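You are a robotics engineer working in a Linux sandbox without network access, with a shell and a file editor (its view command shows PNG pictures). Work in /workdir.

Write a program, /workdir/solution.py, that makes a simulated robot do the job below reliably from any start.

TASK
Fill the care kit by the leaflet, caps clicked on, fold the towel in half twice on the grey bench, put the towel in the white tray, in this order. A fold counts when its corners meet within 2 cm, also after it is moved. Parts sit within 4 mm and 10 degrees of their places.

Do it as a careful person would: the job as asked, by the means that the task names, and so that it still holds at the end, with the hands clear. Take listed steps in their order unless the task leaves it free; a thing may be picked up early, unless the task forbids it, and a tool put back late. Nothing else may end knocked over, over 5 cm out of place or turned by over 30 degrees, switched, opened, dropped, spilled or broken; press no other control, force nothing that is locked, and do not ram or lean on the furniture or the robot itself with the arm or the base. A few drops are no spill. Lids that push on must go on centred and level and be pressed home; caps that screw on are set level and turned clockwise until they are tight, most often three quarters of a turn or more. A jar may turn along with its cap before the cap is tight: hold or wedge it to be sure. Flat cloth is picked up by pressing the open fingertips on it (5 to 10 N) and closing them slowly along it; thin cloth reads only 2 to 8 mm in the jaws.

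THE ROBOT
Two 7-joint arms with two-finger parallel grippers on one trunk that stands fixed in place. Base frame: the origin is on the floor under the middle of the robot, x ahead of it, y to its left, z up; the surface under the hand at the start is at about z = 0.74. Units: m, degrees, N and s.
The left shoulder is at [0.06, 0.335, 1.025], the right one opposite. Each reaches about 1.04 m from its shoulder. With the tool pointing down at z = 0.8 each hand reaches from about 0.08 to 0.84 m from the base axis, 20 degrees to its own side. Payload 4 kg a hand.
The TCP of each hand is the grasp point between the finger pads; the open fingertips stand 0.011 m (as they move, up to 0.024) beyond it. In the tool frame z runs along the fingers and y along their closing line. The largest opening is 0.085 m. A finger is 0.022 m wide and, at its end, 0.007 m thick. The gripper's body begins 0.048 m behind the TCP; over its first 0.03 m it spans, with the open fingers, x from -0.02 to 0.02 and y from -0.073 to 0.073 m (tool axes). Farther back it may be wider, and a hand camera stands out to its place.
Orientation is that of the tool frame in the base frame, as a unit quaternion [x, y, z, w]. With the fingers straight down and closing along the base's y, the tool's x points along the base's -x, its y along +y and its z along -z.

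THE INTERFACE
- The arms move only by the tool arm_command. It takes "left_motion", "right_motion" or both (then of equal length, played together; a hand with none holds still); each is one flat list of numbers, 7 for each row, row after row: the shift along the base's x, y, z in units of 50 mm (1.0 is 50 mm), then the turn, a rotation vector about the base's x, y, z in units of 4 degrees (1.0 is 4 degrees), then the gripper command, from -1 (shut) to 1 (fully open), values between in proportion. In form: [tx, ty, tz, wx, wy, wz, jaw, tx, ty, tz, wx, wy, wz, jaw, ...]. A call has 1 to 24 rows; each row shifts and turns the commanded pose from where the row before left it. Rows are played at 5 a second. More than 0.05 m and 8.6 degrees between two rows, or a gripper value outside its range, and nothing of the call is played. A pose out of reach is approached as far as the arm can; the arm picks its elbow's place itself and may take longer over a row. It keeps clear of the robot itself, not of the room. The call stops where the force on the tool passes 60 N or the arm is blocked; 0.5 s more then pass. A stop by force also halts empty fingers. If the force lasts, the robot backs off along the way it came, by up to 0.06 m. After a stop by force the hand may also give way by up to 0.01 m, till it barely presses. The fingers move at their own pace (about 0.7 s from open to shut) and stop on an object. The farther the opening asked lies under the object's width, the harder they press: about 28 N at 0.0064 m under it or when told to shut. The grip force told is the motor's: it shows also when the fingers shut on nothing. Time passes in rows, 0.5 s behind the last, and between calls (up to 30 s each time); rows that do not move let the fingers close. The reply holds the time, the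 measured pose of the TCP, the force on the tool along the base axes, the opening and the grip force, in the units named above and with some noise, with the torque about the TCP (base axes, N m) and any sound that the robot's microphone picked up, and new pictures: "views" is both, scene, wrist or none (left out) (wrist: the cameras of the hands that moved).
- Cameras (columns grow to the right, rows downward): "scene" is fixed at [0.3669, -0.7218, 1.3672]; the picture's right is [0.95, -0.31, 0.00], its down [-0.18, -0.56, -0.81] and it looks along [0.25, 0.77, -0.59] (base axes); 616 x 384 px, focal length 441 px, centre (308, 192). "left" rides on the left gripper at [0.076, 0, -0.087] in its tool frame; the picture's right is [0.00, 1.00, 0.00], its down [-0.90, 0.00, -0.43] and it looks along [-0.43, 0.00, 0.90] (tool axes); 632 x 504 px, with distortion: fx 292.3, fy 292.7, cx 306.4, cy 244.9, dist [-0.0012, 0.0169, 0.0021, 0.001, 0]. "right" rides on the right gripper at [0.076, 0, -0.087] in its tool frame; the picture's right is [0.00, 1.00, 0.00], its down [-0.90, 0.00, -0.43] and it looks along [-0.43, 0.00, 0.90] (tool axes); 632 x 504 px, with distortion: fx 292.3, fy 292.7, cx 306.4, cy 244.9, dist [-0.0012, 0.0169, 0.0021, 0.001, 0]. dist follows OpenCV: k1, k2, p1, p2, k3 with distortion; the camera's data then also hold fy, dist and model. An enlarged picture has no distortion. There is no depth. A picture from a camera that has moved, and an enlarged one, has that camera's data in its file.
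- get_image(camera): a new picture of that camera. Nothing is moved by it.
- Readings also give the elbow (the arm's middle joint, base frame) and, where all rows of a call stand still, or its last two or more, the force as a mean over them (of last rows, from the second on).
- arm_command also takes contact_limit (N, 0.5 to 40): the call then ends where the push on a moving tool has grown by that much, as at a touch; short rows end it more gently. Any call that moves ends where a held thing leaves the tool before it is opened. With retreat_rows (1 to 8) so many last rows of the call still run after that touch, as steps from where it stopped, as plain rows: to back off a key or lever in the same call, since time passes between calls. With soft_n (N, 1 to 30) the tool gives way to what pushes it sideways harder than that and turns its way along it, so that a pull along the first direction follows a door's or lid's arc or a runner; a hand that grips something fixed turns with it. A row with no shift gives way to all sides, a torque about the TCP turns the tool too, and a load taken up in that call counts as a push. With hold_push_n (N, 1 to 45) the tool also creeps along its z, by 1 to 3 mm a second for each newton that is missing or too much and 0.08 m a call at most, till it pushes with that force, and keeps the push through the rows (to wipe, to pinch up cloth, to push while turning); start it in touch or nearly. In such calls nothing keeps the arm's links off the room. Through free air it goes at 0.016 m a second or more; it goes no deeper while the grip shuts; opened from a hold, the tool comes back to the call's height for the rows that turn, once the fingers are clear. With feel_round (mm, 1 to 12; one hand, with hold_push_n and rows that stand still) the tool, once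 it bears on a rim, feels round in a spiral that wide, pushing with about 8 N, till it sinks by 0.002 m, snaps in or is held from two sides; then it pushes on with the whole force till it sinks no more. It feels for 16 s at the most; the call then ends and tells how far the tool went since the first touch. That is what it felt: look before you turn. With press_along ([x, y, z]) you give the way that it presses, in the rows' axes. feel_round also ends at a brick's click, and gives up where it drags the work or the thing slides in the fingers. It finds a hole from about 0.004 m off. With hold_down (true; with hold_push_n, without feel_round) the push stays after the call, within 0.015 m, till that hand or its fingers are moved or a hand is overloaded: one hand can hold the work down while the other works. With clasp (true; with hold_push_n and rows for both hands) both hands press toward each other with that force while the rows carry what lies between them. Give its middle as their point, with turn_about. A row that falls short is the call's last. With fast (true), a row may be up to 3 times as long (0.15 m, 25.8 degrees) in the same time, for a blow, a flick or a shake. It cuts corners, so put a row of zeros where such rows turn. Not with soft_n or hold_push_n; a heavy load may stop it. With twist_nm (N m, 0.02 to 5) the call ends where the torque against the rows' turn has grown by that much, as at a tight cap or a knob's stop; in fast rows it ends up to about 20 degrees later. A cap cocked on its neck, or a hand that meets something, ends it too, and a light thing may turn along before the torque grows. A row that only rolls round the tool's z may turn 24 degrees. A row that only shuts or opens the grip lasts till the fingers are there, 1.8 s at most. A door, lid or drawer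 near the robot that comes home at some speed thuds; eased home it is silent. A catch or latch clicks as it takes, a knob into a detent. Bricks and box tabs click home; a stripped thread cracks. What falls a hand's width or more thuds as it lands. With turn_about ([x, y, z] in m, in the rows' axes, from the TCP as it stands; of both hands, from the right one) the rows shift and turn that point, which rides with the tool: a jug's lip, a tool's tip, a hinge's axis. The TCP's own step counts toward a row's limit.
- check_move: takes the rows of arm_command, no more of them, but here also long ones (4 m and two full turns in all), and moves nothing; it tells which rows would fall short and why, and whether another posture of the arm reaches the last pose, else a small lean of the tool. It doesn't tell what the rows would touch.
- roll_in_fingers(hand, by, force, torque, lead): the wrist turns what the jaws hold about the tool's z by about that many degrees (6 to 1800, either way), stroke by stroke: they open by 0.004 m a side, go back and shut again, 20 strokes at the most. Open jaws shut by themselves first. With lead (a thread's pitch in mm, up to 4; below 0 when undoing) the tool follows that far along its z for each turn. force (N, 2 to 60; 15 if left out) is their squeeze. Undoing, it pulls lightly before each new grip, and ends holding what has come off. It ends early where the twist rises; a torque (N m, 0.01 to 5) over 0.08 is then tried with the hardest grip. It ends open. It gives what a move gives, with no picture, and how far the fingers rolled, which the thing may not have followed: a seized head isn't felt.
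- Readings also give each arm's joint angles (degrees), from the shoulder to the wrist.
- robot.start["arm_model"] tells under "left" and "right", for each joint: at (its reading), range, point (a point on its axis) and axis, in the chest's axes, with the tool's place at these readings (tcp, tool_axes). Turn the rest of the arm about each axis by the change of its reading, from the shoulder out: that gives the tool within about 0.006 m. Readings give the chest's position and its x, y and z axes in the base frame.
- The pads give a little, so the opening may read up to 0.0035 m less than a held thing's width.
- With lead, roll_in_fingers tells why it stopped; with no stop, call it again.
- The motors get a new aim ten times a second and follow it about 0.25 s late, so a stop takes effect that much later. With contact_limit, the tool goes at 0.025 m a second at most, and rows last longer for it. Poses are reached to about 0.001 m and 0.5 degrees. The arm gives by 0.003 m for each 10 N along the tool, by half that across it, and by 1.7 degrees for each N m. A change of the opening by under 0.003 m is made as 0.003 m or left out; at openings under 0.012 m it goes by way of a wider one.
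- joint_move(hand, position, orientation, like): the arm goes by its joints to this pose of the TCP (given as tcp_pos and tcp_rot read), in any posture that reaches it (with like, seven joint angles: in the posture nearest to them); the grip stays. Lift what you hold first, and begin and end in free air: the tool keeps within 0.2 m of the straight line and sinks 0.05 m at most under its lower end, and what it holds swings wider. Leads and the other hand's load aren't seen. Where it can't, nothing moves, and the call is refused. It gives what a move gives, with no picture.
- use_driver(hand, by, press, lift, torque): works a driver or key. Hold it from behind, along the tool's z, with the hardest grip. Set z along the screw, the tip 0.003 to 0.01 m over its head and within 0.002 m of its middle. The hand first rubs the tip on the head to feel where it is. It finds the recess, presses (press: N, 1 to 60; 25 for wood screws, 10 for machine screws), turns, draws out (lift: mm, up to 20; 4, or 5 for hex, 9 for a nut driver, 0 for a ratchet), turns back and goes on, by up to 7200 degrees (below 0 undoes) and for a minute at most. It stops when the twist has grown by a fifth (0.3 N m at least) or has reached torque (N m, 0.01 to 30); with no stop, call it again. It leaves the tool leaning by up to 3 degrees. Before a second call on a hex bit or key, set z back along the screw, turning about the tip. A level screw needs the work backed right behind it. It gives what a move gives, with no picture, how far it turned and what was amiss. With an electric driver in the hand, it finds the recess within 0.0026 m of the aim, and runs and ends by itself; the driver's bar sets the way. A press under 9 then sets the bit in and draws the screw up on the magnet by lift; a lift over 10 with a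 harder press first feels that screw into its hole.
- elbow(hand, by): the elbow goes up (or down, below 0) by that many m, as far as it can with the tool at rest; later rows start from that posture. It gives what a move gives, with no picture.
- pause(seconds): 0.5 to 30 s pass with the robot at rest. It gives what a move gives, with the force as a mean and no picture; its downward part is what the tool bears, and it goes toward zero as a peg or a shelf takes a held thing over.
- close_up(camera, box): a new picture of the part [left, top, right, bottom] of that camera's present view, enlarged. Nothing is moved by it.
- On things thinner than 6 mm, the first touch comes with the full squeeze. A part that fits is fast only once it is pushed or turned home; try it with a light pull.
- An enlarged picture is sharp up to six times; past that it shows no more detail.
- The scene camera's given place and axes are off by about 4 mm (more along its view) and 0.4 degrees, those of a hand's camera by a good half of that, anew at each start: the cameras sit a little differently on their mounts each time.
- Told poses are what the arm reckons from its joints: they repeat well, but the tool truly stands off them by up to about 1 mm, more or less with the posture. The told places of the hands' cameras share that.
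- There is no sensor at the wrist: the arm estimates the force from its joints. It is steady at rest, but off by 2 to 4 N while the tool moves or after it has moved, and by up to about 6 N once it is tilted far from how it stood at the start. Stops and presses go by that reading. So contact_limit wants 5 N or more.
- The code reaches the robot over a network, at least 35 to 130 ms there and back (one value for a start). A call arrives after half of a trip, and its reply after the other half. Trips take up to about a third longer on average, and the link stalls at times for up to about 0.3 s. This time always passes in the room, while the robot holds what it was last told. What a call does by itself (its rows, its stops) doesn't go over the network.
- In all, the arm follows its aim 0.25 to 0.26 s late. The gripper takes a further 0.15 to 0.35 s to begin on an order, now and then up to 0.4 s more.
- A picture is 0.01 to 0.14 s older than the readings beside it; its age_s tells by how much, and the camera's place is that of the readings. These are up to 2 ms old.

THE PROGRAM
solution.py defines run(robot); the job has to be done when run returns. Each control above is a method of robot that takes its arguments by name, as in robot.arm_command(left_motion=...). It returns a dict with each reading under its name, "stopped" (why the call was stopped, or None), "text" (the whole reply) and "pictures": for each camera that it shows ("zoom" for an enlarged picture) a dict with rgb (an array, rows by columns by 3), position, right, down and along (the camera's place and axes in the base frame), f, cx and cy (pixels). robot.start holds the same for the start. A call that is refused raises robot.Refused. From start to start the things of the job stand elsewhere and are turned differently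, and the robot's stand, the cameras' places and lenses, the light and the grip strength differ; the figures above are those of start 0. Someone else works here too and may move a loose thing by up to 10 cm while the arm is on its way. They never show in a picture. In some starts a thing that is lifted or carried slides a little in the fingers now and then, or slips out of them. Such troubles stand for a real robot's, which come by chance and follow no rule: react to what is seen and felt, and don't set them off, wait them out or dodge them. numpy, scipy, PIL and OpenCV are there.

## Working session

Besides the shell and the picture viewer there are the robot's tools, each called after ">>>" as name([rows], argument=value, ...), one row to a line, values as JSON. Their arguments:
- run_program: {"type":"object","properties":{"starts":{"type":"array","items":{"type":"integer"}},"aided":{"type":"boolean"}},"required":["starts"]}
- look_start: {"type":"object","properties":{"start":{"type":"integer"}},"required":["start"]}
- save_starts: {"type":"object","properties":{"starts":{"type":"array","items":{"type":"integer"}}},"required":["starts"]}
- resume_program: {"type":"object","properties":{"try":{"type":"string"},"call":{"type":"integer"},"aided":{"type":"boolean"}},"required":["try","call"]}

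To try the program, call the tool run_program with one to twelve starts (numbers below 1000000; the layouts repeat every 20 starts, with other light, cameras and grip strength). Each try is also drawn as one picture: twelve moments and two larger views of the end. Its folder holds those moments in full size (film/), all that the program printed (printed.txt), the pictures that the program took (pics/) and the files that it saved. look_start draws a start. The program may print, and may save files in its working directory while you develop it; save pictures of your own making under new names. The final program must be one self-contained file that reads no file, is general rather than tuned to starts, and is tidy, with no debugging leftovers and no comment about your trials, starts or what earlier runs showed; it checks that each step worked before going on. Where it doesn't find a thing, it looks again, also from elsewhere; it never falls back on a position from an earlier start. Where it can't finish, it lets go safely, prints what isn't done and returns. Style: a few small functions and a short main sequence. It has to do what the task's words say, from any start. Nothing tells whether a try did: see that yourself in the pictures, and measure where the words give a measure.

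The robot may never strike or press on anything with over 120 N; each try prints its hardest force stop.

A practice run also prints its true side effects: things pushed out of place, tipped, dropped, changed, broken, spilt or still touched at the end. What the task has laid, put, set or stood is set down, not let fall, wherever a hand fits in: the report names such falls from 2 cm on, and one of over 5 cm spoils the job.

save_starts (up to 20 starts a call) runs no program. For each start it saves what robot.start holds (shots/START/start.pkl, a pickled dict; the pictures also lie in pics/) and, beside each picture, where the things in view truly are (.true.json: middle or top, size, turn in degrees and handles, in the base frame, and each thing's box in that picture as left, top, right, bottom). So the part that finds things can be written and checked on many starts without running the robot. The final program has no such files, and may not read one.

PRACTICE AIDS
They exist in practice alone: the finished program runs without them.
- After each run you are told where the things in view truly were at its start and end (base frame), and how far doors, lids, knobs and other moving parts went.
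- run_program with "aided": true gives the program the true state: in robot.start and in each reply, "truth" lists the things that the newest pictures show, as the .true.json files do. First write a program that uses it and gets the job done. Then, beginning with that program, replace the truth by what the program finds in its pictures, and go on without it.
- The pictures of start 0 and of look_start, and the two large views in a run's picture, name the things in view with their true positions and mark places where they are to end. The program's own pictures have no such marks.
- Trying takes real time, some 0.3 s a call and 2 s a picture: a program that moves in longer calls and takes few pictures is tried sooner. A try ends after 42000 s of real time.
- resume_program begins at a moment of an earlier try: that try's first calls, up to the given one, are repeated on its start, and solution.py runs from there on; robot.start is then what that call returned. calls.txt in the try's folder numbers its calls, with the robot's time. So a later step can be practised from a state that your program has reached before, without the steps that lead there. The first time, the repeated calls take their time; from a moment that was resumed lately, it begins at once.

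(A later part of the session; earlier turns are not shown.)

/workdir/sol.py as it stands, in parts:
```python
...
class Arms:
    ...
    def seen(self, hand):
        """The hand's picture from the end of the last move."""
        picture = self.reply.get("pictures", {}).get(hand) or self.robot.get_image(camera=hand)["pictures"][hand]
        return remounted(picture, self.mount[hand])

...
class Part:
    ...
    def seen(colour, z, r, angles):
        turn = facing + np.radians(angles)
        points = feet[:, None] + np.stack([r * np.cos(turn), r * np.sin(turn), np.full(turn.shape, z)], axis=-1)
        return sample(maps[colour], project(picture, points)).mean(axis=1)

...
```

>>> run_program(starts=[356,357,358,359,360,361,362,363,364,365,367,368], aided=true)

```text
start 356: the program ran to its end; ended at 549 s after 200 calls; force stops 0; side effects: none; picture: runs/079_start356/film.png
truly, at the start (base frame, m): white tray middle [0.538, -0.286, 0.751], turned -148.0 degrees; lens mist bottle middle [0.49, -0.321, 0.781], turned -148.0 degrees; black dust blower middle [0.585, -0.259, 0.79], turned -148.0 degrees; anti-fog dropper middle [0.559, -0.205, 0.774], turned -148.0 degrees; seal grease pot middle [0.508, -0.237, 0.761], turned -148.0 degrees; purple lens brush middle [0.457, -0.269, 0.773], turned -148.0 degrees; yellow swab tube middle [0.535, -0.293, 0.775], turned -148.0 degrees; blue mist cap middle [0.534, -0.154, 0.756], turned -148.0 degrees; green dropper cap middle [0.42, -0.225, 0.754], turned -148.0 degrees; orange grease lid middle [0.494, -0.179, 0.749], turned -148.0 degrees; purple brush cap middle [0.454, -0.204, 0.757], turned -148.0 degrees; towel middle [0.635, 0.043, 0.769], its own corners [[0.728, -0.009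, 0.744], [0.707, 0.091, 0.741], [0.554, 0.055, 0.742], [0.591, -0.024, 0.741]], 28% lying open; grey bench top [0.748, -0.336, 0.74], turned 90.0 degrees; white tray top [0.509, -0.239, 0.744], turned -148.0 degrees
truly, at the end (base frame, m): white tray middle [0.539, -0.286, 0.751], turned -148.0 degrees; lens mist bottle middle [0.659, -0.357, 0.783], turned -149.0 degrees; black dust blower middle [0.604, -0.391, 0.792], turned -147.0 degrees; anti-fog dropper middle [0.549, -0.425, 0.776], turned -117.0 degrees; seal grease pot middle [0.63, -0.311, 0.763], turned -148.0 degrees; purple lens brush middle [0.49, -0.342, 0.754], turned -23.0 degrees; yellow swab tube middle [0.521, -0.38, 0.777], turned -148.0 degrees; blue mist cap middle [0.659, -0.357, 0.812], turned -148.0 degrees; green dropper cap middle [0.549, -0.425, 0.8], turned -147.0 degrees; orange grease lid middle [0.63, -0.311, 0.78], turned -152.0 degrees; purple brush cap middle [0.455, -0.204, 0.757], turned -148.0 degrees; towel middle [0.635, 0.043, 0.769], its own corners [[0.728, -0.009, 0.744], [0.707, 0.091, 0.741], [0.554, 0.055, 0.742], [0.591, -0.024, 0.741]], 28% lying open; white tray top [0.51, -0.239, 0.744], turned -148.0 degrees; care kit leaflet middle [0.868, -0.2, 0.873], turned -90.0 degrees

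start 357: the program ran to its end; ended at 853 s after 310 calls; force stops 0; side effects: none; picture: runs/079_start357/film.png
truly, at the start (base frame, m): white tray middle [0.55, -0.323, 0.751], turned 31.0 degrees; lens mist bottle middle [0.599, -0.288, 0.781], turned 31.0 degrees; black dust blower middle [0.503, -0.349, 0.79], turned 31.0 degrees; anti-fog dropper middle [0.529, -0.404, 0.774], turned 31.0 degrees; seal grease pot middle [0.58, -0.372, 0.761], turned 31.0 degrees; purple lens brush middle [0.632, -0.341, 0.773], turned 31.0 degrees; yellow swab tube middle [0.554, -0.316, 0.775], turned 31.0 degrees; blue mist cap middle [0.553, -0.454, 0.756], turned 31.0 degrees; green dropper cap middle [0.667, -0.385, 0.754], turned 31.0 degrees; orange grease lid middle [0.593, -0.43, 0.749], turned 31.0 degrees; purple brush cap middle [0.633, -0.406, 0.757], turned 31.0 degrees; towel middle [0.6, 0.142, 0.771], its own corners [[0.697, 0.094, 0.744], [0.667, 0.192, 0.741], [0.521, 0.15, 0.742], [0.561, 0.069, 0.741]], 28% lying open; grey bench top [0.748, -0.236, 0.74], turned 90.0 degrees; white tray top [0.579, -0.37, 0.744], turned 31.0 degrees
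truly, at the end (base frame, m): white tray middle [0.55, -0.322, 0.751], turned 32.0 degrees; lens mist bottle middle [0.431, -0.251, 0.783], turned 30.0 degrees; black dust blower middle [0.485, -0.217, 0.792], turned 32.0 degrees; anti-fog dropper middle [0.54, -0.183, 0.776], turned 33.0 degrees; seal grease pot middle [0.459, -0.294, 0.763], turned -121.0 degrees; purple lens brush middle [0.514, -0.264, 0.775], turned 48.0 degrees; yellow swab tube middle [0.533, -0.302, 0.757], turned 122.0 degrees; blue mist cap middle [0.431, -0.251, 0.812], turned 31.0 degrees; green dropper cap middle [0.54, -0.183, 0.8], turned 28.0 degrees; orange grease lid middle [0.459, -0.294, 0.78], turned -134.0 degrees; purple brush cap middle [0.514, -0.264, 0.795], turned 30.0 degrees; towel middle [0.6, 0.142, 0.771], its own corners [[0.697, 0.094, 0.744], [0.667, 0.192, 0.741], [0.521, 0.15, 0.742], [0.561, 0.069, 0.741]], 28% lying open; grey bench top [0.748, -0.236, 0.74], turned 90.0 degrees; white tray top [0.579, -0.369, 0.744], turned 32.0 degrees; care kit leaflet middle [0.872, -0.126, 0.873], turned -99.0 degrees

start 358: the program ran to its end; ended at 933 s after 259 calls; force stops 0; side effects: none; picture: runs/079_start358/film.png
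truly, at the start (base frame, m): white tray middle [0.531, -0.253, 0.751], turned -8.0 degrees; lens mist bottle middle [0.591, -0.258, 0.781], turned -8.0 degrees; black dust blower middle [0.478, -0.243, 0.79], turned -8.0 degrees; anti-fog dropper middle [0.463, -0.301, 0.774], turned -8.0 degrees; seal grease pot middle [0.523, -0.31, 0.761], turned -8.0 degrees; purple lens brush middle [0.582, -0.319, 0.773], turned -8.0 degrees; yellow swab tube middle [0.539, -0.25, 0.775], turned -8.0 degrees; blue mist cap middle [0.449, -0.356, 0.756], turned -8.0 degrees; green dropper cap middle [0.582, -0.376, 0.754], turned -8.0 degrees; orange grease lid middle [0.495, -0.363, 0.749], turned -8.0 degrees; purple brush cap middle [0.542, -0.37, 0.757], turned -8.0 degrees; towel middle [0.437, 0.196, 0.77], its own corners [[0.532, 0.142, 0.745], [0.509, 0.238, 0.741], [0.358, 0.21, 0.742], [0.391, 0.128, 0.741]], 29% lying open; grey bench top [0.648, -0.186, 0.74], turned 90.0 degrees; white tray top [0.523, -0.307, 0.744], turned -8.0 degrees; care kit leaflet middle [0.773, -0.064, 0.873], turned -88.0 degrees
truly, at the end (base frame, m): white tray middle [0.531, -0.253, 0.751], turned -8.0 degrees; lens mist bottle middle [0.516, -0.186, 0.777], turned -83.0 degrees; black dust blower middle [0.55, -0.13, 0.792], turned -8.0 degrees; anti-fog dropper middle [0.612, -0.139, 0.776], turned -6.0 degrees; seal grease pot middle [0.523, -0.31, 0.761], turned -8.0 degrees; purple lens brush middle [0.582, -0.319, 0.773], turned -8.0 degrees; yellow swab tube middle [0.604, -0.193, 0.777], turned -8.0 degrees; blue mist cap middle [0.449, -0.356, 0.756], turned -8.0 degrees; green dropper cap middle [0.612, -0.139, 0.8], turned 1.0 degrees; orange grease lid middle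 [0.496, -0.363, 0.749], turned -8.0 degrees; purple brush cap middle [0.542, -0.37, 0.757], turned -8.0 degrees; towel middle [0.437, 0.196, 0.77], its own corners [[0.532, 0.142, 0.745], [0.509, 0.238, 0.741], [0.358, 0.21, 0.742], [0.391, 0.128, 0.741]], 29% lying open; grey bench top [0.648, -0.186, 0.74], turned 90.0 degrees; white tray top [0.523, -0.307, 0.744], turned -8.0 degrees; care kit leaflet middle [0.773, -0.064, 0.873], turned -88.0 degrees

start 359: the program ran to its end; ended at 790 s after 238 calls; force stops 0; side effects: none; picture: runs/079_start359/film.png
truly, at the start (base frame, m): white tray middle [0.488, -0.366, 0.751], turned -21.0 degrees; lens mist bottle middle [0.546, -0.383, 0.781], turned -21.0 degrees; black dust blower middle [0.438, -0.345, 0.79], turned -21.0 degrees; anti-fog dropper middle [0.411, -0.399, 0.774], turned -21.0 degrees; seal grease pot middle [0.467, -0.42, 0.761], turned -21.0 degrees; purple lens brush middle [0.524, -0.441, 0.773], turned -21.0 degrees; yellow swab tube middle [0.496, -0.365, 0.775], turned -21.0 degrees; blue mist cap middle [0.386, -0.449, 0.756], turned -21.0 degrees; green dropper cap middle [0.511, -0.497, 0.754], turned -21.0 degrees; orange grease lid middle [0.43, -0.466, 0.749], turned -21.0 degrees; purple brush cap middle [0.474, -0.482, 0.757], turned -21.0 degrees; towel middle [0.466, 0.15, 0.767], its own corners [[0.542, 0.08, 0.746], [0.562, 0.176, 0.741], [0.392, 0.19, 0.741], [0.406, 0.098, 0.741]], 29% lying open; grey bench top [0.648, -0.286, 0.74], turned 90.0 degrees; white tray top [0.469, -0.417, 0.744], turned -21.0 degrees; teal t-shirt middle [0.658, -0.806, 0.772], its own corners (two of the hem, then the upper outer ends) [[0.643, -0.72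, 0.742], [0.661, -0.797, 0.741], [0.559, -0.854, 0.741], [0.732, -0.749, 0.741]], the middle of its top edge [0.63, -0.896, 0.742], 21% lying open; care kit leaflet middle [0.77, -0.181, 0.873], turned -95.0 degrees
truly, at the end (base frame, m): white tray middle [0.488, -0.366, 0.751], turned -21.0 degrees; lens mist bottle middle [0.473, -0.228, 0.783], turned -21.0 degrees; black dust blower middle [0.435, -0.296, 0.784], turned -45.0 degrees; anti-fog dropper middle [0.593, -0.273, 0.776], turned -22.0 degrees; seal grease pot middle [0.468, -0.42, 0.761], turned -21.0 degrees; purple lens brush middle [0.513, -0.303, 0.775], turned -20.0 degrees; yellow swab tube middle [0.572, -0.324, 0.777], turned -20.0 degrees; blue mist cap middle [0.448, -0.374, 0.756], turned 87.0 degrees; green dropper cap middle [0.593, -0.273, 0.8], turned -20.0 degrees; orange grease lid middle [0.43, -0.466, 0.749], turned -21.0 degrees; purple brush cap middle [0.513, -0.303, 0.795], turned -21.0 degrees; towel middle [0.466, 0.15, 0.767], its own corners [[0.542, 0.08, 0.746], [0.562, 0.176, 0.741], [0.392, 0.19, 0.741], [0.406, 0.098, 0.741]], 29% lying open; grey bench top [0.648, -0.286, 0.74], turned 90.0 degrees; white tray top [0.469, -0.417, 0.744], turned -21.0 degrees; care kit leaflet middle [0.77, -0.181, 0.873], turned -95.0 degrees

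start 360: the program ran to its end; ended at 1676 s after 470 calls; force stops 0; side effects: none; picture: runs/079_start360/film.png
truly, at the start (base frame, m): white tray middle [0.571, -0.221, 0.751], turned 165.0 degrees; lens mist bottle middle [0.512, -0.21, 0.781], turned 165.0 degrees; black dust blower middle [0.622, -0.237, 0.79], turned 165.0 degrees; anti-fog dropper middle [0.643, -0.18, 0.774], turned 165.0 degrees; seal grease pot middle [0.585, -0.165, 0.761], turned 165.0 degrees; purple lens brush middle [0.527, -0.15, 0.773], turned 165.0 degrees; yellow swab tube middle [0.563, -0.223, 0.775], turned 165.0 degrees; blue mist cap middle [0.664, -0.128, 0.756], turned 165.0 degrees; green dropper cap middle [0.534, -0.094, 0.754], turned 165.0 degrees; orange grease lid middle [0.618, -0.116, 0.749], turned 165.0 degrees; purple brush cap middle [0.573, -0.104, 0.757], turned 165.0 degrees; towel middle [0.605, 0.154, 0.766], its own corners [[0.695, 0.095, 0.742], [0.683, 0.203, 0.741], [0.529, 0.182, 0.741], [0.552, 0.093, 0.741]], 29% lying open; grey bench top [0.748, -0.236, 0.74], turned 90.0 degrees; white tray top [0.585, -0.168, 0.744], turned 165.0 degrees
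truly, at the end (base frame, m): white tray middle [0.565, -0.218, 0.751], turned 167.0 degrees; lens mist bottle middle [0.6, -0.354, 0.783], turned 110.0 degrees; black dust blower middle [0.539, -0.339, 0.792], turned 167.0 degrees; anti-fog dropper middle [0.475, -0.325, 0.776], turned 166.0 degrees; seal grease pot middle [0.613, -0.301, 0.763], turned 168.0 degrees; purple lens brush middle [0.551, -0.285, 0.775], turned 167.0 degrees; yellow swab tube middle [0.488, -0.188, 0.757], turned 160.0 degrees; blue mist cap middle [0.6, -0.354, 0.812], turned 168.0 degrees; green dropper cap middle [0.475, -0.325, 0.8], turned 166.0 degrees; orange grease lid middle [0.613, -0.301, 0.78], turned 103.0 degrees; purple brush cap middle [0.505, -0.23, 0.754], turned -103.0 degrees; towel middle [0.605, 0.154, 0.766], its own corners [[0.695, 0.095, 0.742], [0.683, 0.203, 0.741], [0.529, 0.182, 0.741], [0.552, 0.093, 0.741]], 29% lying open; grey bench top [0.748, -0.236, 0.74], turned 90.0 degrees; white tray top [0.577, -0.165, 0.744], turned 167.0 degrees; care kit leaflet middle [0.873, -0.117, 0.873], turned -89.0 degrees

start 361: the program ran to its end; ended at 1414 s after 317 calls; force stops 0; side effects: none; picture: runs/079_start361/film.png
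truly, at the start (base frame, m): white tray middle [0.536, -0.372, 0.751], turned 1.0 degrees; lens mist bottle middle [0.596, -0.367, 0.781], turned 1.0 degrees; black dust blower middle [0.482, -0.37, 0.79], turned 1.0 degrees; anti-fog dropper middle [0.477, -0.431, 0.774], turned 1.0 degrees; seal grease pot middle [0.537, -0.43, 0.761], turned 1.0 degrees; purple lens brush middle [0.597, -0.429, 0.773], turned 1.0 degrees; yellow swab tube middle [0.543, -0.368, 0.775], turned 1.0 degrees; blue mist cap middle [0.471, -0.487, 0.756], turned 0.0 degrees; green dropper cap middle [0.605, -0.485, 0.754], turned 0.0 degrees; orange grease lid middle [0.518, -0.486, 0.749], turned 0.0 degrees; purple brush cap middle [0.565, -0.486, 0.757], turned 0.0 degrees; towel middle [0.494, 0.056, 0.768], its own corners [[0.596, 0.022, 0.742], [0.56, 0.118, 0.741], [0.413, 0.06, 0.742], [0.461, -0.016, 0.741]], 29% lying open; grey bench top [0.648, -0.286, 0.74], turned 90.0 degrees; white tray top [0.536, -0.427, 0.744], turned 1.0 degrees; care kit leaflet middle [0.771, -0.203, 0.873], turned -91.0 degrees; teal t-shirt middle [0.657, -0.806, 0.772], its own corners (two of the hem, then the upper outer ends) [[0.643, -0.721, 0.742], [0.661, -0.798, 0.741], [0.559, -0.854, 0.741], [0.731, -0.749, 0.741]], the middle of its top edge [0.629, -0.896, 0.742], 21% lying open
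truly, at the end (base frame, m): white tray middle [0.536, -0.372, 0.751], turned 1.0 degrees; lens mist bottle middle [0.471, -0.249, 0.783], turned 5.0 degrees; black dust blower middle [0.468, -0.426, 0.766], turned 108.0 degrees; anti-fog dropper middle [0.481, -0.474, 0.755], turned 7.0 degrees; seal grease pot middle [0.47, -0.304, 0.763], turned 1.0 degrees; purple lens brush middle [0.541, -0.388, 0.754], turned 86.0 degrees; yellow swab tube middle [0.6, -0.301, 0.777], turned 1.0 degrees; blue mist cap middle [0.456, -0.495, 0.756], turned 53.0 degrees; green dropper cap middle [0.605, -0.485, 0.754], turned 1.0 degrees; orange grease lid middle [0.498, -0.341, 0.759], turned 65.0 degrees; purple brush cap middle [0.565, -0.486, 0.757], turned 1.0 degrees; towel middle [0.494, 0.056, 0.768], its own corners [[0.596, 0.022, 0.742], [0.56, 0.118, 0.741], [0.413, 0.06, 0.742], [0.461, -0.016, 0.741]], 29% lying open; grey bench top [0.648, -0.286, 0.74], turned 90.0 degrees; white tray top [0.537, -0.427, 0.744], turned 1.0 degrees; care kit leaflet middle [0.771, -0.203, 0.873], turned -91.0 degrees

start 362: the program ran to its end; ended at 988 s after 334 calls; force stops 0; side effects: none; picture: runs/079_start362/film.png
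truly, at the start (base frame, m): white tray middle [0.555, -0.325, 0.751], turned 172.0 degrees; lens mist bottle middle [0.495, -0.321, 0.781], turned 172.0 degrees; black dust blower middle [0.608, -0.335, 0.79], turned 172.0 degrees; anti-fog dropper middle [0.622, -0.276, 0.774], turned 172.0 degrees; seal grease pot middle [0.563, -0.268, 0.761], turned 172.0 degrees; purple lens brush middle [0.503, -0.26, 0.773], turned 172.0 degrees; yellow swab tube middle [0.547, -0.328, 0.775], turned 172.0 degrees; blue mist cap middle [0.635, -0.221, 0.756], turned 172.0 degrees; green dropper cap middle [0.503, -0.203, 0.754], turned 172.0 degrees; orange grease lid middle [0.589, -0.215, 0.749], turned 172.0 degrees; purple brush cap middle [0.542, -0.209, 0.757], turned 172.0 degrees; towel middle [0.534, 0.06, 0.769], its own corners [[0.62, -0.006, 0.744], [0.615, 0.103, 0.741], [0.46, 0.092, 0.742], [0.479, 0.002, 0.741]], 28% lying open; grey bench top [0.698, -0.336, 0.74], turned 90.0 degrees; white tray top [0.562, -0.271, 0.744], turned 172.0 degrees; care kit leaflet middle [0.823, -0.236, 0.873], turned -90.0 degrees
truly, at the end (base frame, m): white tray middle [0.561, -0.319, 0.751], turned 169.0 degrees; lens mist bottle middle [0.6, -0.453, 0.783], turned 169.0 degrees; black dust blower middle [0.537, -0.441, 0.792], turned 169.0 degrees; anti-fog dropper middle [0.474, -0.427, 0.776], turned 179.0 degrees; seal grease pot middle [0.593, -0.35, 0.761], turned -166.0 degrees; purple lens brush middle [0.548, -0.386, 0.775], turned -179.0 degrees; yellow swab tube middle [0.485, -0.376, 0.777], turned -17.0 degrees; blue mist cap middle [0.6, -0.453, 0.812], turned 162.0 degrees; green dropper cap middle [0.476, -0.308, 0.754], turned 44.0 degrees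; orange grease lid middle [0.606, -0.197, 0.749], turned 171.0 degrees; purple brush cap middle [0.548, -0.386, 0.795], turned 169.0 degrees; towel middle [0.534, 0.06, 0.769], its own corners [[0.62, -0.006, 0.744], [0.615, 0.103, 0.741], [0.46, 0.092, 0.742], [0.479, 0.002, 0.741]], 28% lying open; grey bench top [0.698, -0.336, 0.74], turned 90.0 degrees; white tray top [0.572, -0.265, 0.744], turned 169.0 degrees; care kit leaflet middle [0.823, -0.236, 0.873], turned -90.0 degrees

start 363: the program ran to its end; ended at 1021 s after 309 calls; force stops 0; side effects: none; picture: runs/079_start363/film.png
truly, at the start (base frame, m): white tray middle [0.532, -0.418, 0.751], turned -14.0 degrees; lens mist bottle middle [0.591, -0.428, 0.781], turned -14.0 degrees; black dust blower middle [0.48, -0.403, 0.79], turned -14.0 degrees; anti-fog dropper middle [0.46, -0.46, 0.774], turned -14.0 degrees; seal grease pot middle [0.518, -0.474, 0.761], turned -14.0 degrees; purple lens brush middle [0.577, -0.489, 0.773], turned -14.0 degrees; yellow swab tube middle [0.54, -0.416, 0.775], turned -14.0 degrees; blue mist cap middle [0.441, -0.513, 0.756], turned -14.0 degrees; green dropper cap middle [0.571, -0.545, 0.754], turned -14.0 degrees; orange grease lid middle [0.487, -0.524, 0.749], turned -14.0 degrees; purple brush cap middle [0.532, -0.535, 0.757], turned -14.0 degrees; towel middle [0.608, 0.062, 0.767], its own corners [[0.701, 0.018, 0.741], [0.673, 0.116, 0.741], [0.528, 0.081, 0.741], [0.565, -0.004, 0.741]], 29% lying open; white tray top [0.519, -0.471, 0.744], turned -14.0 degrees
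truly, at the end (base frame, m): white tray middle [0.528, -0.423, 0.751], turned -14.0 degrees; lens mist bottle middle [0.495, -0.287, 0.783], turned -51.0 degrees; black dust blower middle [0.558, -0.304, 0.792], turned -14.0 degrees; anti-fog dropper middle [0.62, -0.319, 0.776], turned -15.0 degrees; seal grease pot middle [0.514, -0.479, 0.761], turned -14.0 degrees; purple lens brush middle [0.544, -0.357, 0.775], turned -14.0 degrees; yellow swab tube middle [0.607, -0.372, 0.777], turned 5.0 degrees; blue mist cap middle [0.487, -0.343, 0.758], turned -104.0 degrees; green dropper cap middle [0.62, -0.319, 0.8], turned -13.0 degrees; orange grease lid middle [0.482, -0.529, 0.749], turned -14.0 degrees; purple brush cap middle [0.544, -0.357, 0.795], turned -15.0 degrees; towel middle [0.608, 0.062, 0.767], its own corners [[0.701, 0.018, 0.741], [0.673, 0.116, 0.741], [0.528, 0.081, 0.741], [0.565, -0.004, 0.741]], 29% lying open; white tray top [0.514, -0.477, 0.744], turned -14.0 degrees; care kit leaflet middle [0.871, -0.231, 0.873], turned -77.0 degrees

start 364: the program ran to its end; ended at 1395 s after 506 calls; force stops 0; side effects: none; picture: runs/079_start364/film.png
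truly, at the start (base frame, m): white tray middle [0.471, -0.333, 0.751], turned -21.0 degrees; lens mist bottle middle [0.529, -0.351, 0.781], turned -21.0 degrees; black dust blower middle [0.421, -0.312, 0.79], turned -21.0 degrees; anti-fog dropper middle [0.394, -0.365, 0.774], turned -21.0 degrees; seal grease pot middle [0.45, -0.387, 0.761], turned -21.0 degrees; purple lens brush middle [0.506, -0.409, 0.773], turned -21.0 degrees; yellow swab tube middle [0.479, -0.332, 0.775], turned -21.0 degrees; blue mist cap middle [0.369, -0.415, 0.756], turned -21.0 degrees; green dropper cap middle [0.494, -0.464, 0.754], turned -21.0 degrees; orange grease lid middle [0.412, -0.432, 0.749], turned -21.0 degrees; purple brush cap middle [0.456, -0.449, 0.757], turned -21.0 degrees; towel middle [0.496, 0.055, 0.766], its own corners [[0.594, 0.018, 0.742], [0.575, 0.106, 0.741], [0.416, 0.062, 0.742], [0.464, -0.017, 0.741]], 29% lying open; grey bench top [0.698, -0.286, 0.74], turned 90.0 degrees; white tray top [0.451, -0.384, 0.744], turned -21.0 degrees
truly, at the end (base frame, m): white tray middle [0.471, -0.333, 0.751], turned -21.0 degrees; lens mist bottle middle [0.456, -0.196, 0.783], turned -21.0 degrees; black dust blower middle [0.412, -0.313, 0.766], turned 168.0 degrees; anti-fog dropper middle [0.363, -0.387, 0.756], turned -25.0 degrees; seal grease pot middle [0.436, -0.246, 0.763], turned -18.0 degrees; purple lens brush middle [0.496, -0.409, 0.754], turned -76.0 degrees; yellow swab tube middle [0.555, -0.291, 0.777], turned -21.0 degrees; blue mist cap middle [0.394, -0.425, 0.756], turned -15.0 degrees; green dropper cap middle [0.493, -0.464, 0.754], turned -21.0 degrees; orange grease lid middle [0.436, -0.246, 0.78], turned -25.0 degrees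; purple brush cap middle [0.456, -0.45, 0.757], turned -21.0 degrees; towel middle [0.496, 0.055, 0.766], its own corners [[0.594, 0.018, 0.742], [0.575, 0.106, 0.741], [0.416, 0.062, 0.742], [0.464, -0.017, 0.741]], 29% lying open; grey bench top [0.698, -0.286, 0.74], turned 90.0 degrees; white tray top [0.451, -0.385, 0.744], turned -21.0 degrees; care kit leaflet middle [0.824, -0.148, 0.873], turned -85.0 degrees

start 365: the program ran to its end; ended at 720 s after 260 calls; force stops 0; side effects: none; picture: runs/079_start365/film.png
truly, at the start (base frame, m): white tray middle [0.418, -0.404, 0.751], turned 83.0 degrees; lens mist bottle middle [0.421, -0.344, 0.781], turned 83.0 degrees; black dust blower middle [0.41, -0.458, 0.79], turned 83.0 degrees; anti-fog dropper middle [0.469, -0.471, 0.774], turned 83.0 degrees; seal grease pot middle [0.476, -0.411, 0.761], turned 83.0 degrees; purple lens brush middle [0.483, -0.352, 0.773], turned 83.0 degrees; yellow swab tube middle [0.415, -0.397, 0.775], turned 83.0 degrees; blue mist cap middle [0.524, -0.483, 0.756], turned 83.0 degrees; green dropper cap middle [0.54, -0.35, 0.754], turned 83.0 degrees; orange grease lid middle [0.529, -0.437, 0.749], turned 83.0 degrees; purple brush cap middle [0.535, -0.39, 0.757], turned 83.0 degrees; towel middle [0.478, 0.033, 0.767], its own corners [[0.577, -0.004, 0.742], [0.542, 0.095, 0.741], [0.397, 0.036, 0.742], [0.442, -0.038, 0.741]], 28% lying open; grey bench top [0.598, -0.336, 0.74], turned 90.0 degrees; white tray top [0.473, -0.411, 0.744], turned 83.0 degrees; care kit leaflet middle [0.724, -0.221, 0.873], turned -96.0 degrees
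truly, at the end (base frame, m): white tray middle [0.419, -0.404, 0.751], turned 83.0 degrees; lens mist bottle middle [0.287, -0.453, 0.783], turned 85.0 degrees; black dust blower middle [0.295, -0.39, 0.792], turned 86.0 degrees; anti-fog dropper middle [0.304, -0.326, 0.776], turned 46.0 degrees; seal grease pot middle [0.342, -0.461, 0.763], turned -28.0 degrees; purple lens brush middle [0.351, -0.396, 0.775], turned 83.0 degrees; yellow swab tube middle [0.356, -0.333, 0.777], turned 85.0 degrees; blue mist cap middle [0.287, -0.453, 0.812], turned 83.0 degrees; green dropper cap middle [0.304, -0.326, 0.8], turned 83.0 degrees; orange grease lid middle [0.342, -0.461, 0.78], turned 80.0 degrees; purple brush cap middle [0.351, -0.396, 0.795], turned 83.0 degrees; towel middle [0.478, 0.033, 0.767], its own corners [[0.577, -0.004, 0.742], [0.542, 0.095, 0.741], [0.397, 0.036, 0.742], [0.442, -0.038, 0.741]], 28% lying open; grey bench top [0.598, -0.336, 0.74], turned 90.0 degrees; white tray top [0.473, -0.411, 0.744], turned 83.0 degrees; care kit leaflet middle [0.724, -0.221, 0.873], turned -96.0 degrees

start 367: the program ran to its end; ended at 1068 s after 339 calls; force stops 0; side effects: none; picture: runs/079_start367/film.png
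truly, at the start (base frame, m): white tray middle [0.628, -0.425, 0.751], turned 75.0 degrees; lens mist bottle middle [0.639, -0.366, 0.781], turned 75.0 degrees; black dust blower middle [0.612, -0.477, 0.79], turned 75.0 degrees; anti-fog dropper middle [0.669, -0.498, 0.774], turned 75.0 degrees; seal grease pot middle [0.684, -0.44, 0.761], turned 75.0 degrees; purple lens brush middle [0.699, -0.382, 0.773], turned 75.0 degrees; yellow swab tube middle [0.626, -0.417, 0.775], turned 75.0 degrees; blue mist cap middle [0.722, -0.518, 0.756], turned 75.0 degrees; green dropper cap middle [0.755, -0.388, 0.754], turned 75.0 degrees; orange grease lid middle [0.734, -0.472, 0.749], turned 75.0 degrees; purple brush cap middle [0.745, -0.427, 0.757], turned 75.0 degrees; towel middle [0.546, 0.017, 0.77], its own corners [[0.637, -0.042, 0.745], [0.622, 0.064, 0.741], [0.468, 0.039, 0.742], [0.494, -0.046, 0.741]], 28% lying open; grey bench top [0.798, -0.386, 0.74], turned 90.0 degrees; white tray top [0.681, -0.439, 0.744], turned 75.0 degrees
truly, at the end (base frame, m): white tray middle [0.628, -0.426, 0.751], turned 75.0 degrees; lens mist bottle middle [0.492, -0.456, 0.783], turned 75.0 degrees; black dust blower middle [0.61, -0.502, 0.766], turned -30.0 degrees; anti-fog dropper middle [0.525, -0.331, 0.776], turned 74.0 degrees; seal grease pot middle [0.543, -0.469, 0.763], turned 76.0 degrees; purple lens brush middle [0.561, -0.408, 0.775], turned 75.0 degrees; yellow swab tube middle [0.576, -0.346, 0.777], turned -85.0 degrees; blue mist cap middle [0.582, -0.491, 0.756], turned -15.0 degrees; green dropper cap middle [0.525, -0.331, 0.8], turned 82.0 degrees; orange grease lid middle [0.543, -0.469, 0.78], turned 79.0 degrees; purple brush cap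 middle [0.561, -0.408, 0.795], turned 72.0 degrees; towel middle [0.546, 0.017, 0.77], its own corners [[0.637, -0.042, 0.745], [0.622, 0.064, 0.741], [0.468, 0.039, 0.742], [0.494, -0.046, 0.741]], 28% lying open; grey bench top [0.798, -0.386, 0.74], turned 90.0 degrees; white tray top [0.681, -0.44, 0.744], turned 75.0 degrees; care kit leaflet middle [0.918, -0.25, 0.873], turned -90.0 degrees

start 368: the program ran to its end; ended at 1189 s after 441 calls; force stops 0; side effects: none; picture: runs/079_start368/film.png
truly, at the start (base frame, m): white tray middle [0.346, -0.428, 0.751], turned -10.0 degrees; lens mist bottle middle [0.406, -0.434, 0.781], turned -10.0 degrees; black dust blower middle [0.293, -0.417, 0.79], turned -10.0 degrees; anti-fog dropper middle [0.277, -0.475, 0.774], turned -10.0 degrees; seal grease pot middle [0.336, -0.485, 0.761], turned -10.0 degrees; purple lens brush middle [0.395, -0.495, 0.773], turned -10.0 degrees; yellow swab tube middle [0.353, -0.425, 0.775], turned -10.0 degrees; blue mist cap middle [0.261, -0.529, 0.756], turned -10.0 degrees; green dropper cap middle [0.393, -0.552, 0.754], turned -10.0 degrees; orange grease lid middle [0.308, -0.537, 0.749], turned -10.0 degrees; purple brush cap middle [0.354, -0.545, 0.757], turned -10.0 degrees; towel middle [0.402, 0.022, 0.769], its own corners [[0.505, -0.005, 0.744], [0.477, 0.084, 0.741], [0.321, 0.021, 0.742], [0.375, -0.054, 0.741]], 29% lying open; grey bench top [0.598, -0.336, 0.74], turned 90.0 degrees; white tray top [0.336, -0.482, 0.744], turned -10.0 degrees; care kit leaflet middle [0.722, -0.206, 0.873], turned -85.0 degrees
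truly, at the end (base frame, m): white tray middle [0.346, -0.428, 0.751], turned -10.0 degrees; lens mist bottle middle [0.303, -0.293, 0.783], turned -9.0 degrees; black dust blower middle [0.367, -0.305, 0.792], turned -13.0 degrees; anti-fog dropper middle [0.429, -0.317, 0.776], turned 89.0 degrees; seal grease pot middle [0.296, -0.347, 0.763], turned -12.0 degrees; purple lens brush middle [0.359, -0.36, 0.775], turned -30.0 degrees; yellow swab tube middle [0.42, -0.368, 0.777], turned -135.0 degrees; blue mist cap middle [0.303, -0.293, 0.812], turned -11.0 degrees; green dropper cap middle [0.429, -0.317, 0.8], turned -12.0 degrees; orange grease lid middle [0.296, -0.347, 0.78], turned -6.0 degrees; purple brush cap middle [0.359, -0.36, 0.795], turned 88.0 degrees; towel middle [0.402, 0.022, 0.769], its own corners [[0.505, -0.005, 0.744], [0.477, 0.084, 0.741], [0.321, 0.021, 0.742], [0.375, -0.054, 0.741]], 29% lying open; grey bench top [0.598, -0.336, 0.74], turned 90.0 degrees; white tray top [0.337, -0.482, 0.744], turned -10.0 degrees; care kit leaflet middle [0.722, -0.206, 0.873], turned -85.0 degrees
```

```bash
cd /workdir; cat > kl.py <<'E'
"""kl.py RUN START: compact kit log, from the first trouble on"""
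import sys,re
for s in sys.argv[2:]:
    L=open(f'runs/{sys.argv[1]}_start{s}/log.txt').read().split('\n'); out=[]; last=None; seen=[]
    for l in L:
        if l.startswith(('  see','  tray','  grip','  route','  aim','  above','survey','  felt','  found','  hollow','  MOVED','    [')) : continue
        l=l.replace(', ',',')
        l=re.sub(r'lane (\S+) .* (\S+)$',lambda m:f'lane {m.group(1)} {m.group(2)[:3]}',l)
        l=re.sub(r'shift (\S+) (\S+) \[.* (\S+) *\]',r'shift \1 \2 \3',l).strip()
        if l.startswith('STATE'):
            k=l.split(' true')[1]; k=(l.split()[1],k,'WRONG' in l)
            if k in seen: continue
            seen.append(k); l='\n  '+l[6:]+'\n'
        out.append(l[:140])
    print('=====',s); print('; '.join(out).replace('\n; ','\n').replace('; \n','\n').replace('\n\n','\n'))
E
python3 kl.py 079 356 357 358 359 360 361
```

```text
===== 356
mist bottle; blower; dropper; PROVOKED drop dropper [556,-269,792]
  dropper fallen [540,-264,755] 170 true [540,-265,756] -99.0 90
swab tube; brush; PROVOKED drop brush [520,-308,792]
  brush fallen [490,-341,754] -115 true [490,-342,754] -23.0 90
grease pot; orange lid; PROVOKED invert orange lid; lane 0.0086 253; lane -0.0062 120; blue cap; orange lid; dropper; lane 0.0017 115; lane 0.012 198; shift True -0.0002 -0.0008; short {'right': [-0.0,0.0,-69.0,-0.0,-0.0,-0.0]}; !! the arm fell short {'right': [0.525,-0.185,0.877,115.925,27.106,-55.761,0.016]}; shift True -0.0002 0.0016; dropper; green cap; brush; roll -0.0028 [-0.91  0.42  0.  ] 0.0102; brush; roll -0.0031 [-0.91  0.42  0.  ] 0.0102; brush; roll -0.003 [-0.91  0.42  0.  ] 0.0101; brush; roll -0.003 [-0.91  0.42  0.  ] 0.0105; brush; roll -0.0033 [-0.91  0.42  0.  ] 0.01; brush; roll -0.0028 [-0.91  0.42  0.  ] 0.0103; brush; Not done: fill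 the kit,fold the towel twice,put the towel in the tray (the brush is not in its place).; 
===== 357
mist bottle; blower; dropper; swab tube; PROVOKED drop swab tube [559,-292,792]
  swab tube fallen [566,-349,757] -145 true [565,-348,757] -54.0 90
brush; grease pot; PROVOKED drop grease pot [558,-359,800]
  swab tube fallen [545,-300,757] 30 true [535,-305,757] 122.0 90
  grease pot fallen [629,-346,760] -20 true [628,-344,760] -114.0 90
purple cap; green cap; blue cap; swab tube; roll 0.0194 [ 0.5  -0.87  0.  ] 0.0104; grease pot; lane 0.0116 195; lane 0.0098 204; shift True -0.0004 0.0001; shift True -0.0004 0.0026; grease pot; orange lid; PROVOKED drop orange lid [570,-407,810]
  orange lid fallen [603,-458,750] inv true [604,-455,759] 19.0 137
orange lid; lane 0.0116 194; lane 0.0114 206; shift False 0.0079 0.0157
  orange lid fallen [607,-466,750] inv true [603,-456,759] 20.0 136
swab tube; roll 0.0189 [ 0.5  -0.87  0.  ] 0.0102
  swab tube fallen [533,-302,757] -145 true [532,-301,757] 122.0 90
orange lid; lane 0.0116 194; lane 0.0114 206; shift False 0.0073 0.0157
  orange lid fallen [607,-459,750] inv true [603,-456,759] 21.0 135
swab tube; roll 0.0147 [ 0.5  -0.87  0.  ] 0.0077; orange lid; lane 0.0116 194; lane 0.0114 206; shift False 0.0079 0.0153; swab tube; roll 0.0149 [ 0.5  -0.87  0.  ] 0.0077; orange lid; lane 0.0116 194; lane 0.0114 206; shift False -0.0058 -0.0001
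  swab tube fallen [534,-301,757] -145 true [533,-301,757] 122.0 90
  orange lid fallen [581,-464,750] inv true [581,-461,749] -58.0 180
swab tube; roll 0.013 [ 0.57 -0.82  0.  ] 0.0072
  swab tube fallen [534,-301,757] -150 true [532,-300,757] 122.0 90
orange lid; lane 0.0116 194; lane 0.0114 206; shift True -0.0014 0.0016; shift True -0.0014 0.0024; lane 0.0116 194; lane 0.0114 206; shift True -0.0002 -0.0001; shift True -0.0002 0.0008; orange lid; swab tube; roll 0.0141 [ 0.5  -0.87  0.  ] 0.0075
  swab tube fallen [535,-303,757] -150 true [533,-302,757] 122.0 90
swab tube; Not done: fill the kit,fold the towel twice,put the towel in the tray (the swab tube is not in its place).; 
===== 358
mist bottle; PROVOKED drop mist bottle [536,-185,792]
  mist bottle fallen [517,-186,777] -175 true [517,-186,777] -80.0 89
blower; dropper; swab tube; brush; grease pot; green cap; PROVOKED drop green cap [594,-282,836]; brush; grease pot; green cap; brush; grease pot; green cap; mist bottle; roll 0.0032 [-0.09  1.    0.  ] 0.0219
  mist bottle fallen [516,-185,777] -175 true [517,-186,777] -83.0 90
brush; grease pot; green cap; mist bottle; roll 0.0028 [-0.09  1.    0.  ] 0.0215; brush; grease pot; green cap; mist bottle; roll 0.0029 [-0.09  1.    0.  ] 0.0216; brush; grease pot; mist bottle; roll 0.0029 [-0.09  1.    0.  ] 0.0216
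  mist bottle fallen [515,-186,777] -175 true [516,-186,777] -83.0 90
brush; grease pot; mist bottle; roll 0.003 [-0.09  1.    0.  ] 0.0216; brush; Not done: fill the kit,fold the towel twice,put the towel in the tray (the brush is not in its place).; 
===== 359
mist bottle; blower; PROVOKED drop blower [476,-305,792]
  blower fallen [432,-294,783] 170 true [435,-296,784] -45.0 84
dropper; swab tube; brush; grease pot; purple cap; green cap; blue cap; PROVOKED drop blue cap [418,-362,850]
  blue cap fallen [447,-367,756] 0 true [449,-368,756] -94.0 90
grease pot; grease pot; blower; roll -0.0108 [ 0.17  0.98 -0.  ] 0.0199; blue cap; roll 0.0312 [0. 1. 0.] 0.0251
  blue cap fallen [448,-352,756] 0 true [449,-352,756] -94.0 88
grease pot; blower; roll -0.013 [ 0.09  1.   -0.  ] 0.0192; blue cap; roll 0.0277 [ 0. -1.  0.] 0.023; grease pot; blower; roll -0.0112 [ 0.17  0.98 -0.  ] 0.0199; blue cap; roll 0.0313 [0. 1. 0.] 0.0248; grease pot; blower; roll -0.0128 [ 0.09  1.   -0.  ] 0.0191; blue cap; roll 0.0277 [ 0. -1.  0.] 0.0114
  blue cap fallen [447,-359,756] 0 true [449,-360,756] -92.0 89
grease pot; blower; roll -0.0109 [ 0.17  0.98 -0.  ] 0.0199; blue cap; roll 0.0209 [ 0. -1.  0.] 0.0277
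  blue cap fallen [446,-374,756] 0 true [448,-374,756] 87.0 90
grease pot; Not done: fill the kit,fold the towel twice,put the towel in the tray (the grease pot is not in its place).; 
===== 360
mist bottle; PROVOKED drop mist bottle [578,-320,792]
  mist bottle fallen [566,-319,777] 175 true [567,-318,777] 83.0 90
blower; dropper; swab tube; PROVOKED drop swab tube [509,-259,792]
  swab tube fallen [494,-187,757] -110 true [496,-188,757] 157.0 90
brush; grease pot
  mist bottle fallen [567,-321,777] 175 true [567,-321,777] 83.0 90
purple cap; PROVOKED drop purple cap [564,-181,834]
  purple cap fallen [509,-237,754] 0 true [509,-237,754] -105.0 89
green cap; blower
  mist bottle fallen [567,-321,777] 175 true [568,-321,777] 83.0 90
grease pot; blower; grease pot; mist bottle; roll 0.0223 [-0.09 -1.    0.  ] 0.0137
  mist bottle fallen [565,-330,777] 175 true [566,-329,777] 83.0 90
swab tube; roll 0.0019 [ 0.91 -0.42  0.  ] 0.0086; purple cap; roll -0.0054 [0. 1. 0.] 0.001; blower; grease pot; mist bottle; roll 0.0176 [-0.09 -1.    0.  ] 0.021
  mist bottle fallen [565,-335,777] 175 true [566,-334,777] 83.0 90
swab tube; roll 0.0008 [ 0.94 -0.34  0.  ] 0.0087
  swab tube fallen [494,-188,757] -110 true [496,-188,757] 158.0 90
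purple cap; roll 0.0018 [ 0.26  0.97 -0.  ] 0.001
  purple cap fallen [512,-223,754] 0 true [512,-225,754] -105.0 90
blower; grease pot; orange lid; PROVOKED invert orange lid; lane 0.0114 232; lane -0.0006 176; shift True -0.0001 -0.; !! stopped in row 5 (right hand): the held thing left the tool; the commanded pose is now the measured one {'right': [0.58,-0.117,0.877,232.; shift False -0.0065 0.0031
  mist bottle fallen [565,-334,777] 175 true [566,-333,777] 84.0 90
  swab tube fallen [491,-188,757] -110 true [493,-188,757] 159.0 90
  purple cap fallen [509,-225,754] 165 true [510,-224,754] -104.0 90
  orange lid fallen [568,-129,750] inv true [569,-130,749] 143.0 180
orange lid; lane 0.0114 232; lane -0.0006 176; shift True 0.0001 -0.0004; shift True 0.0001 0.0026; lane 0.0114 232; lane -0.0006 176; shift False -0.007 0.0001
  mist bottle fallen [564,-332,777] 175 true [565,-332,777] 85.0 90
  swab tube fallen [489,-188,757] -110 true [491,-188,757] 160.0 90
  purple cap fallen [506,-225,754] 160 true [508,-224,754] -104.0 90
  orange lid fallen [544,-96,750] inv true [546,-98,749] 104.0 180
orange lid; lane 0.0114 232; lane -0.0006 177; shift True -0.0006 0.001; shift True -0.001 0.004; lane 0.0114 232; lane -0.0006 177; shift True -0.001 -0.0003; shift True -0.001 0.0047
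  mist bottle fallen [563,-332,777] 175 true [564,-331,777] 85.0 90
  swab tube fallen [487,-187,757] -110 true [488,-188,757] 160.0 90
  purple cap fallen [506,-225,754] 0 true [506,-224,754] -103.0 90
orange lid; mist bottle; roll 0.0123 [-0.09 -1.    0.  ] 0.0221
  mist bottle fallen [563,-342,777] 175 true [564,-341,777] 86.0 90
  purple cap fallen [506,-226,754] 0 true [507,-224,754] -103.0 90
swab tube; roll -0.0103 [ 0.94 -0.34  0.  ] 0.0085; purple cap; roll -0.0026 [ 0. -1.  0.] 0.0027; blower; mist bottle; lane -0.0008 165; lane 0.0118 212; shift True -0.0003 -0.0001; shift True -0.0003 0.0009; mist bottle; blue cap; swab tube; roll -0.0114 [ 0.94 -0.34  0.  ] 0.0083; purple cap; roll 0.0007 [ 0.17  0.98 -0.  ] 0.0023; blower; swab tube; roll -0.0099 [ 0.94 -0.34  0.  ] 0.0086; purple cap; roll -0.0011 [ 0. -1.  0.] 0.0024; swab tube; roll -0.0124 [-0.94  0.34  0.  ] 0.0085; purple cap; roll 0.0002 [ 0. -1.  0.] 0.0019
  purple cap fallen [504,-232,754] 0 true [505,-230,754] -103.0 90
swab tube; Not done: fill the kit,fold the towel twice,put the towel in the tray (the swab tube is not in its place).; 
===== 361
mist bottle; blower; PROVOKED drop blower [502,-325,792]
  dropper fallen [481,-474,756] -85 true [481,-474,755] 7.0 90
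  blower fallen [467,-426,765] -160 true [468,-425,766] 109.0 84
swab tube; brush; PROVOKED drop brush [582,-399,792]
  blower fallen [467,-425,765] -165 true [468,-426,766] 109.0 84
  brush fallen [541,-388,754] 175 true [541,-388,754] 86.0 90
grease pot; orange lid; PROVOKED drop orange lid [493,-388,816]
  orange lid fallen [498,-335,750] inv true [499,-341,759] 61.0 47
blue cap
  orange lid fallen [497,-335,750] inv true [498,-341,759] 62.0 47
blue cap; dropper; roll -0.0027 [ 1.    0.09 -0.  ] -0.0013; blue cap
  orange lid fallen [497,-335,750] inv true [498,-341,759] 63.0 47
blower; roll -0.0089 [-0.34  0.94  0.  ] 0.0092; dropper; roll -0.0024 [ 1.    0.09 -0.  ] -0.001; brush; roll 0.0141 [ 0.09  1.   -0.  ] -0.0081; orange lid; lane 0.0016 80.; lane -0.0099 272; blue cap
  orange lid fallen [497,-335,750] inv true [498,-341,759] 65.0 46
blower; roll -0.0089 [-0.34  0.94  0.  ] 0.0094; dropper; roll -0.0032 [ 1.    0.09 -0.  ] -0.0027; brush; roll 0.0155 [ 0.09  1.   -0.  ] -0.0077; orange lid; lane 0.0016 80.; lane -0.0098 272; blue cap
  orange lid fallen [498,-335,750] inv true [498,-341,759] 65.0 47
blower; roll -0.0091 [-0.26  0.97  0.  ] 0.0107; dropper; roll -0.002 [ 1.    0.09 -0.  ] -0.0018; brush; roll 0.0141 [ 0.09  1.   -0.  ] -0.0081; orange lid; lane 0.0016 80.; lane -0.0099 272; blue cap
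  blower fallen [467,-426,765] -160 true [468,-426,766] 108.0 84
blower; roll -0.0088 [-0.34  0.94  0.  ] 0.0094; dropper; roll -0.0029 [ 1.    0.09 -0.  ] -0.0014; brush; roll 0.0142 [ 0.09  1.   -0.  ] -0.0081; orange lid; lane 0.0016 80.; lane -0.0099 272; blue cap
  orange lid fallen [498,-335,750] inv true [498,-340,759] 65.0 47
blower; roll -0.0087 [-0.34  0.94  0.  ] 0.0092; dropper; roll -0.003 [ 1.    0.09 -0.  ] -0.0026; brush; roll 0.0156 [ 0.09  1.   -0.  ] -0.0076
  orange lid WRONG loose true [498,-340,759] 65.0 47
orange lid; blue cap; Not done: fill the kit,fold the towel twice,put the towel in the tray (the blue cap is not in its place).; 
```

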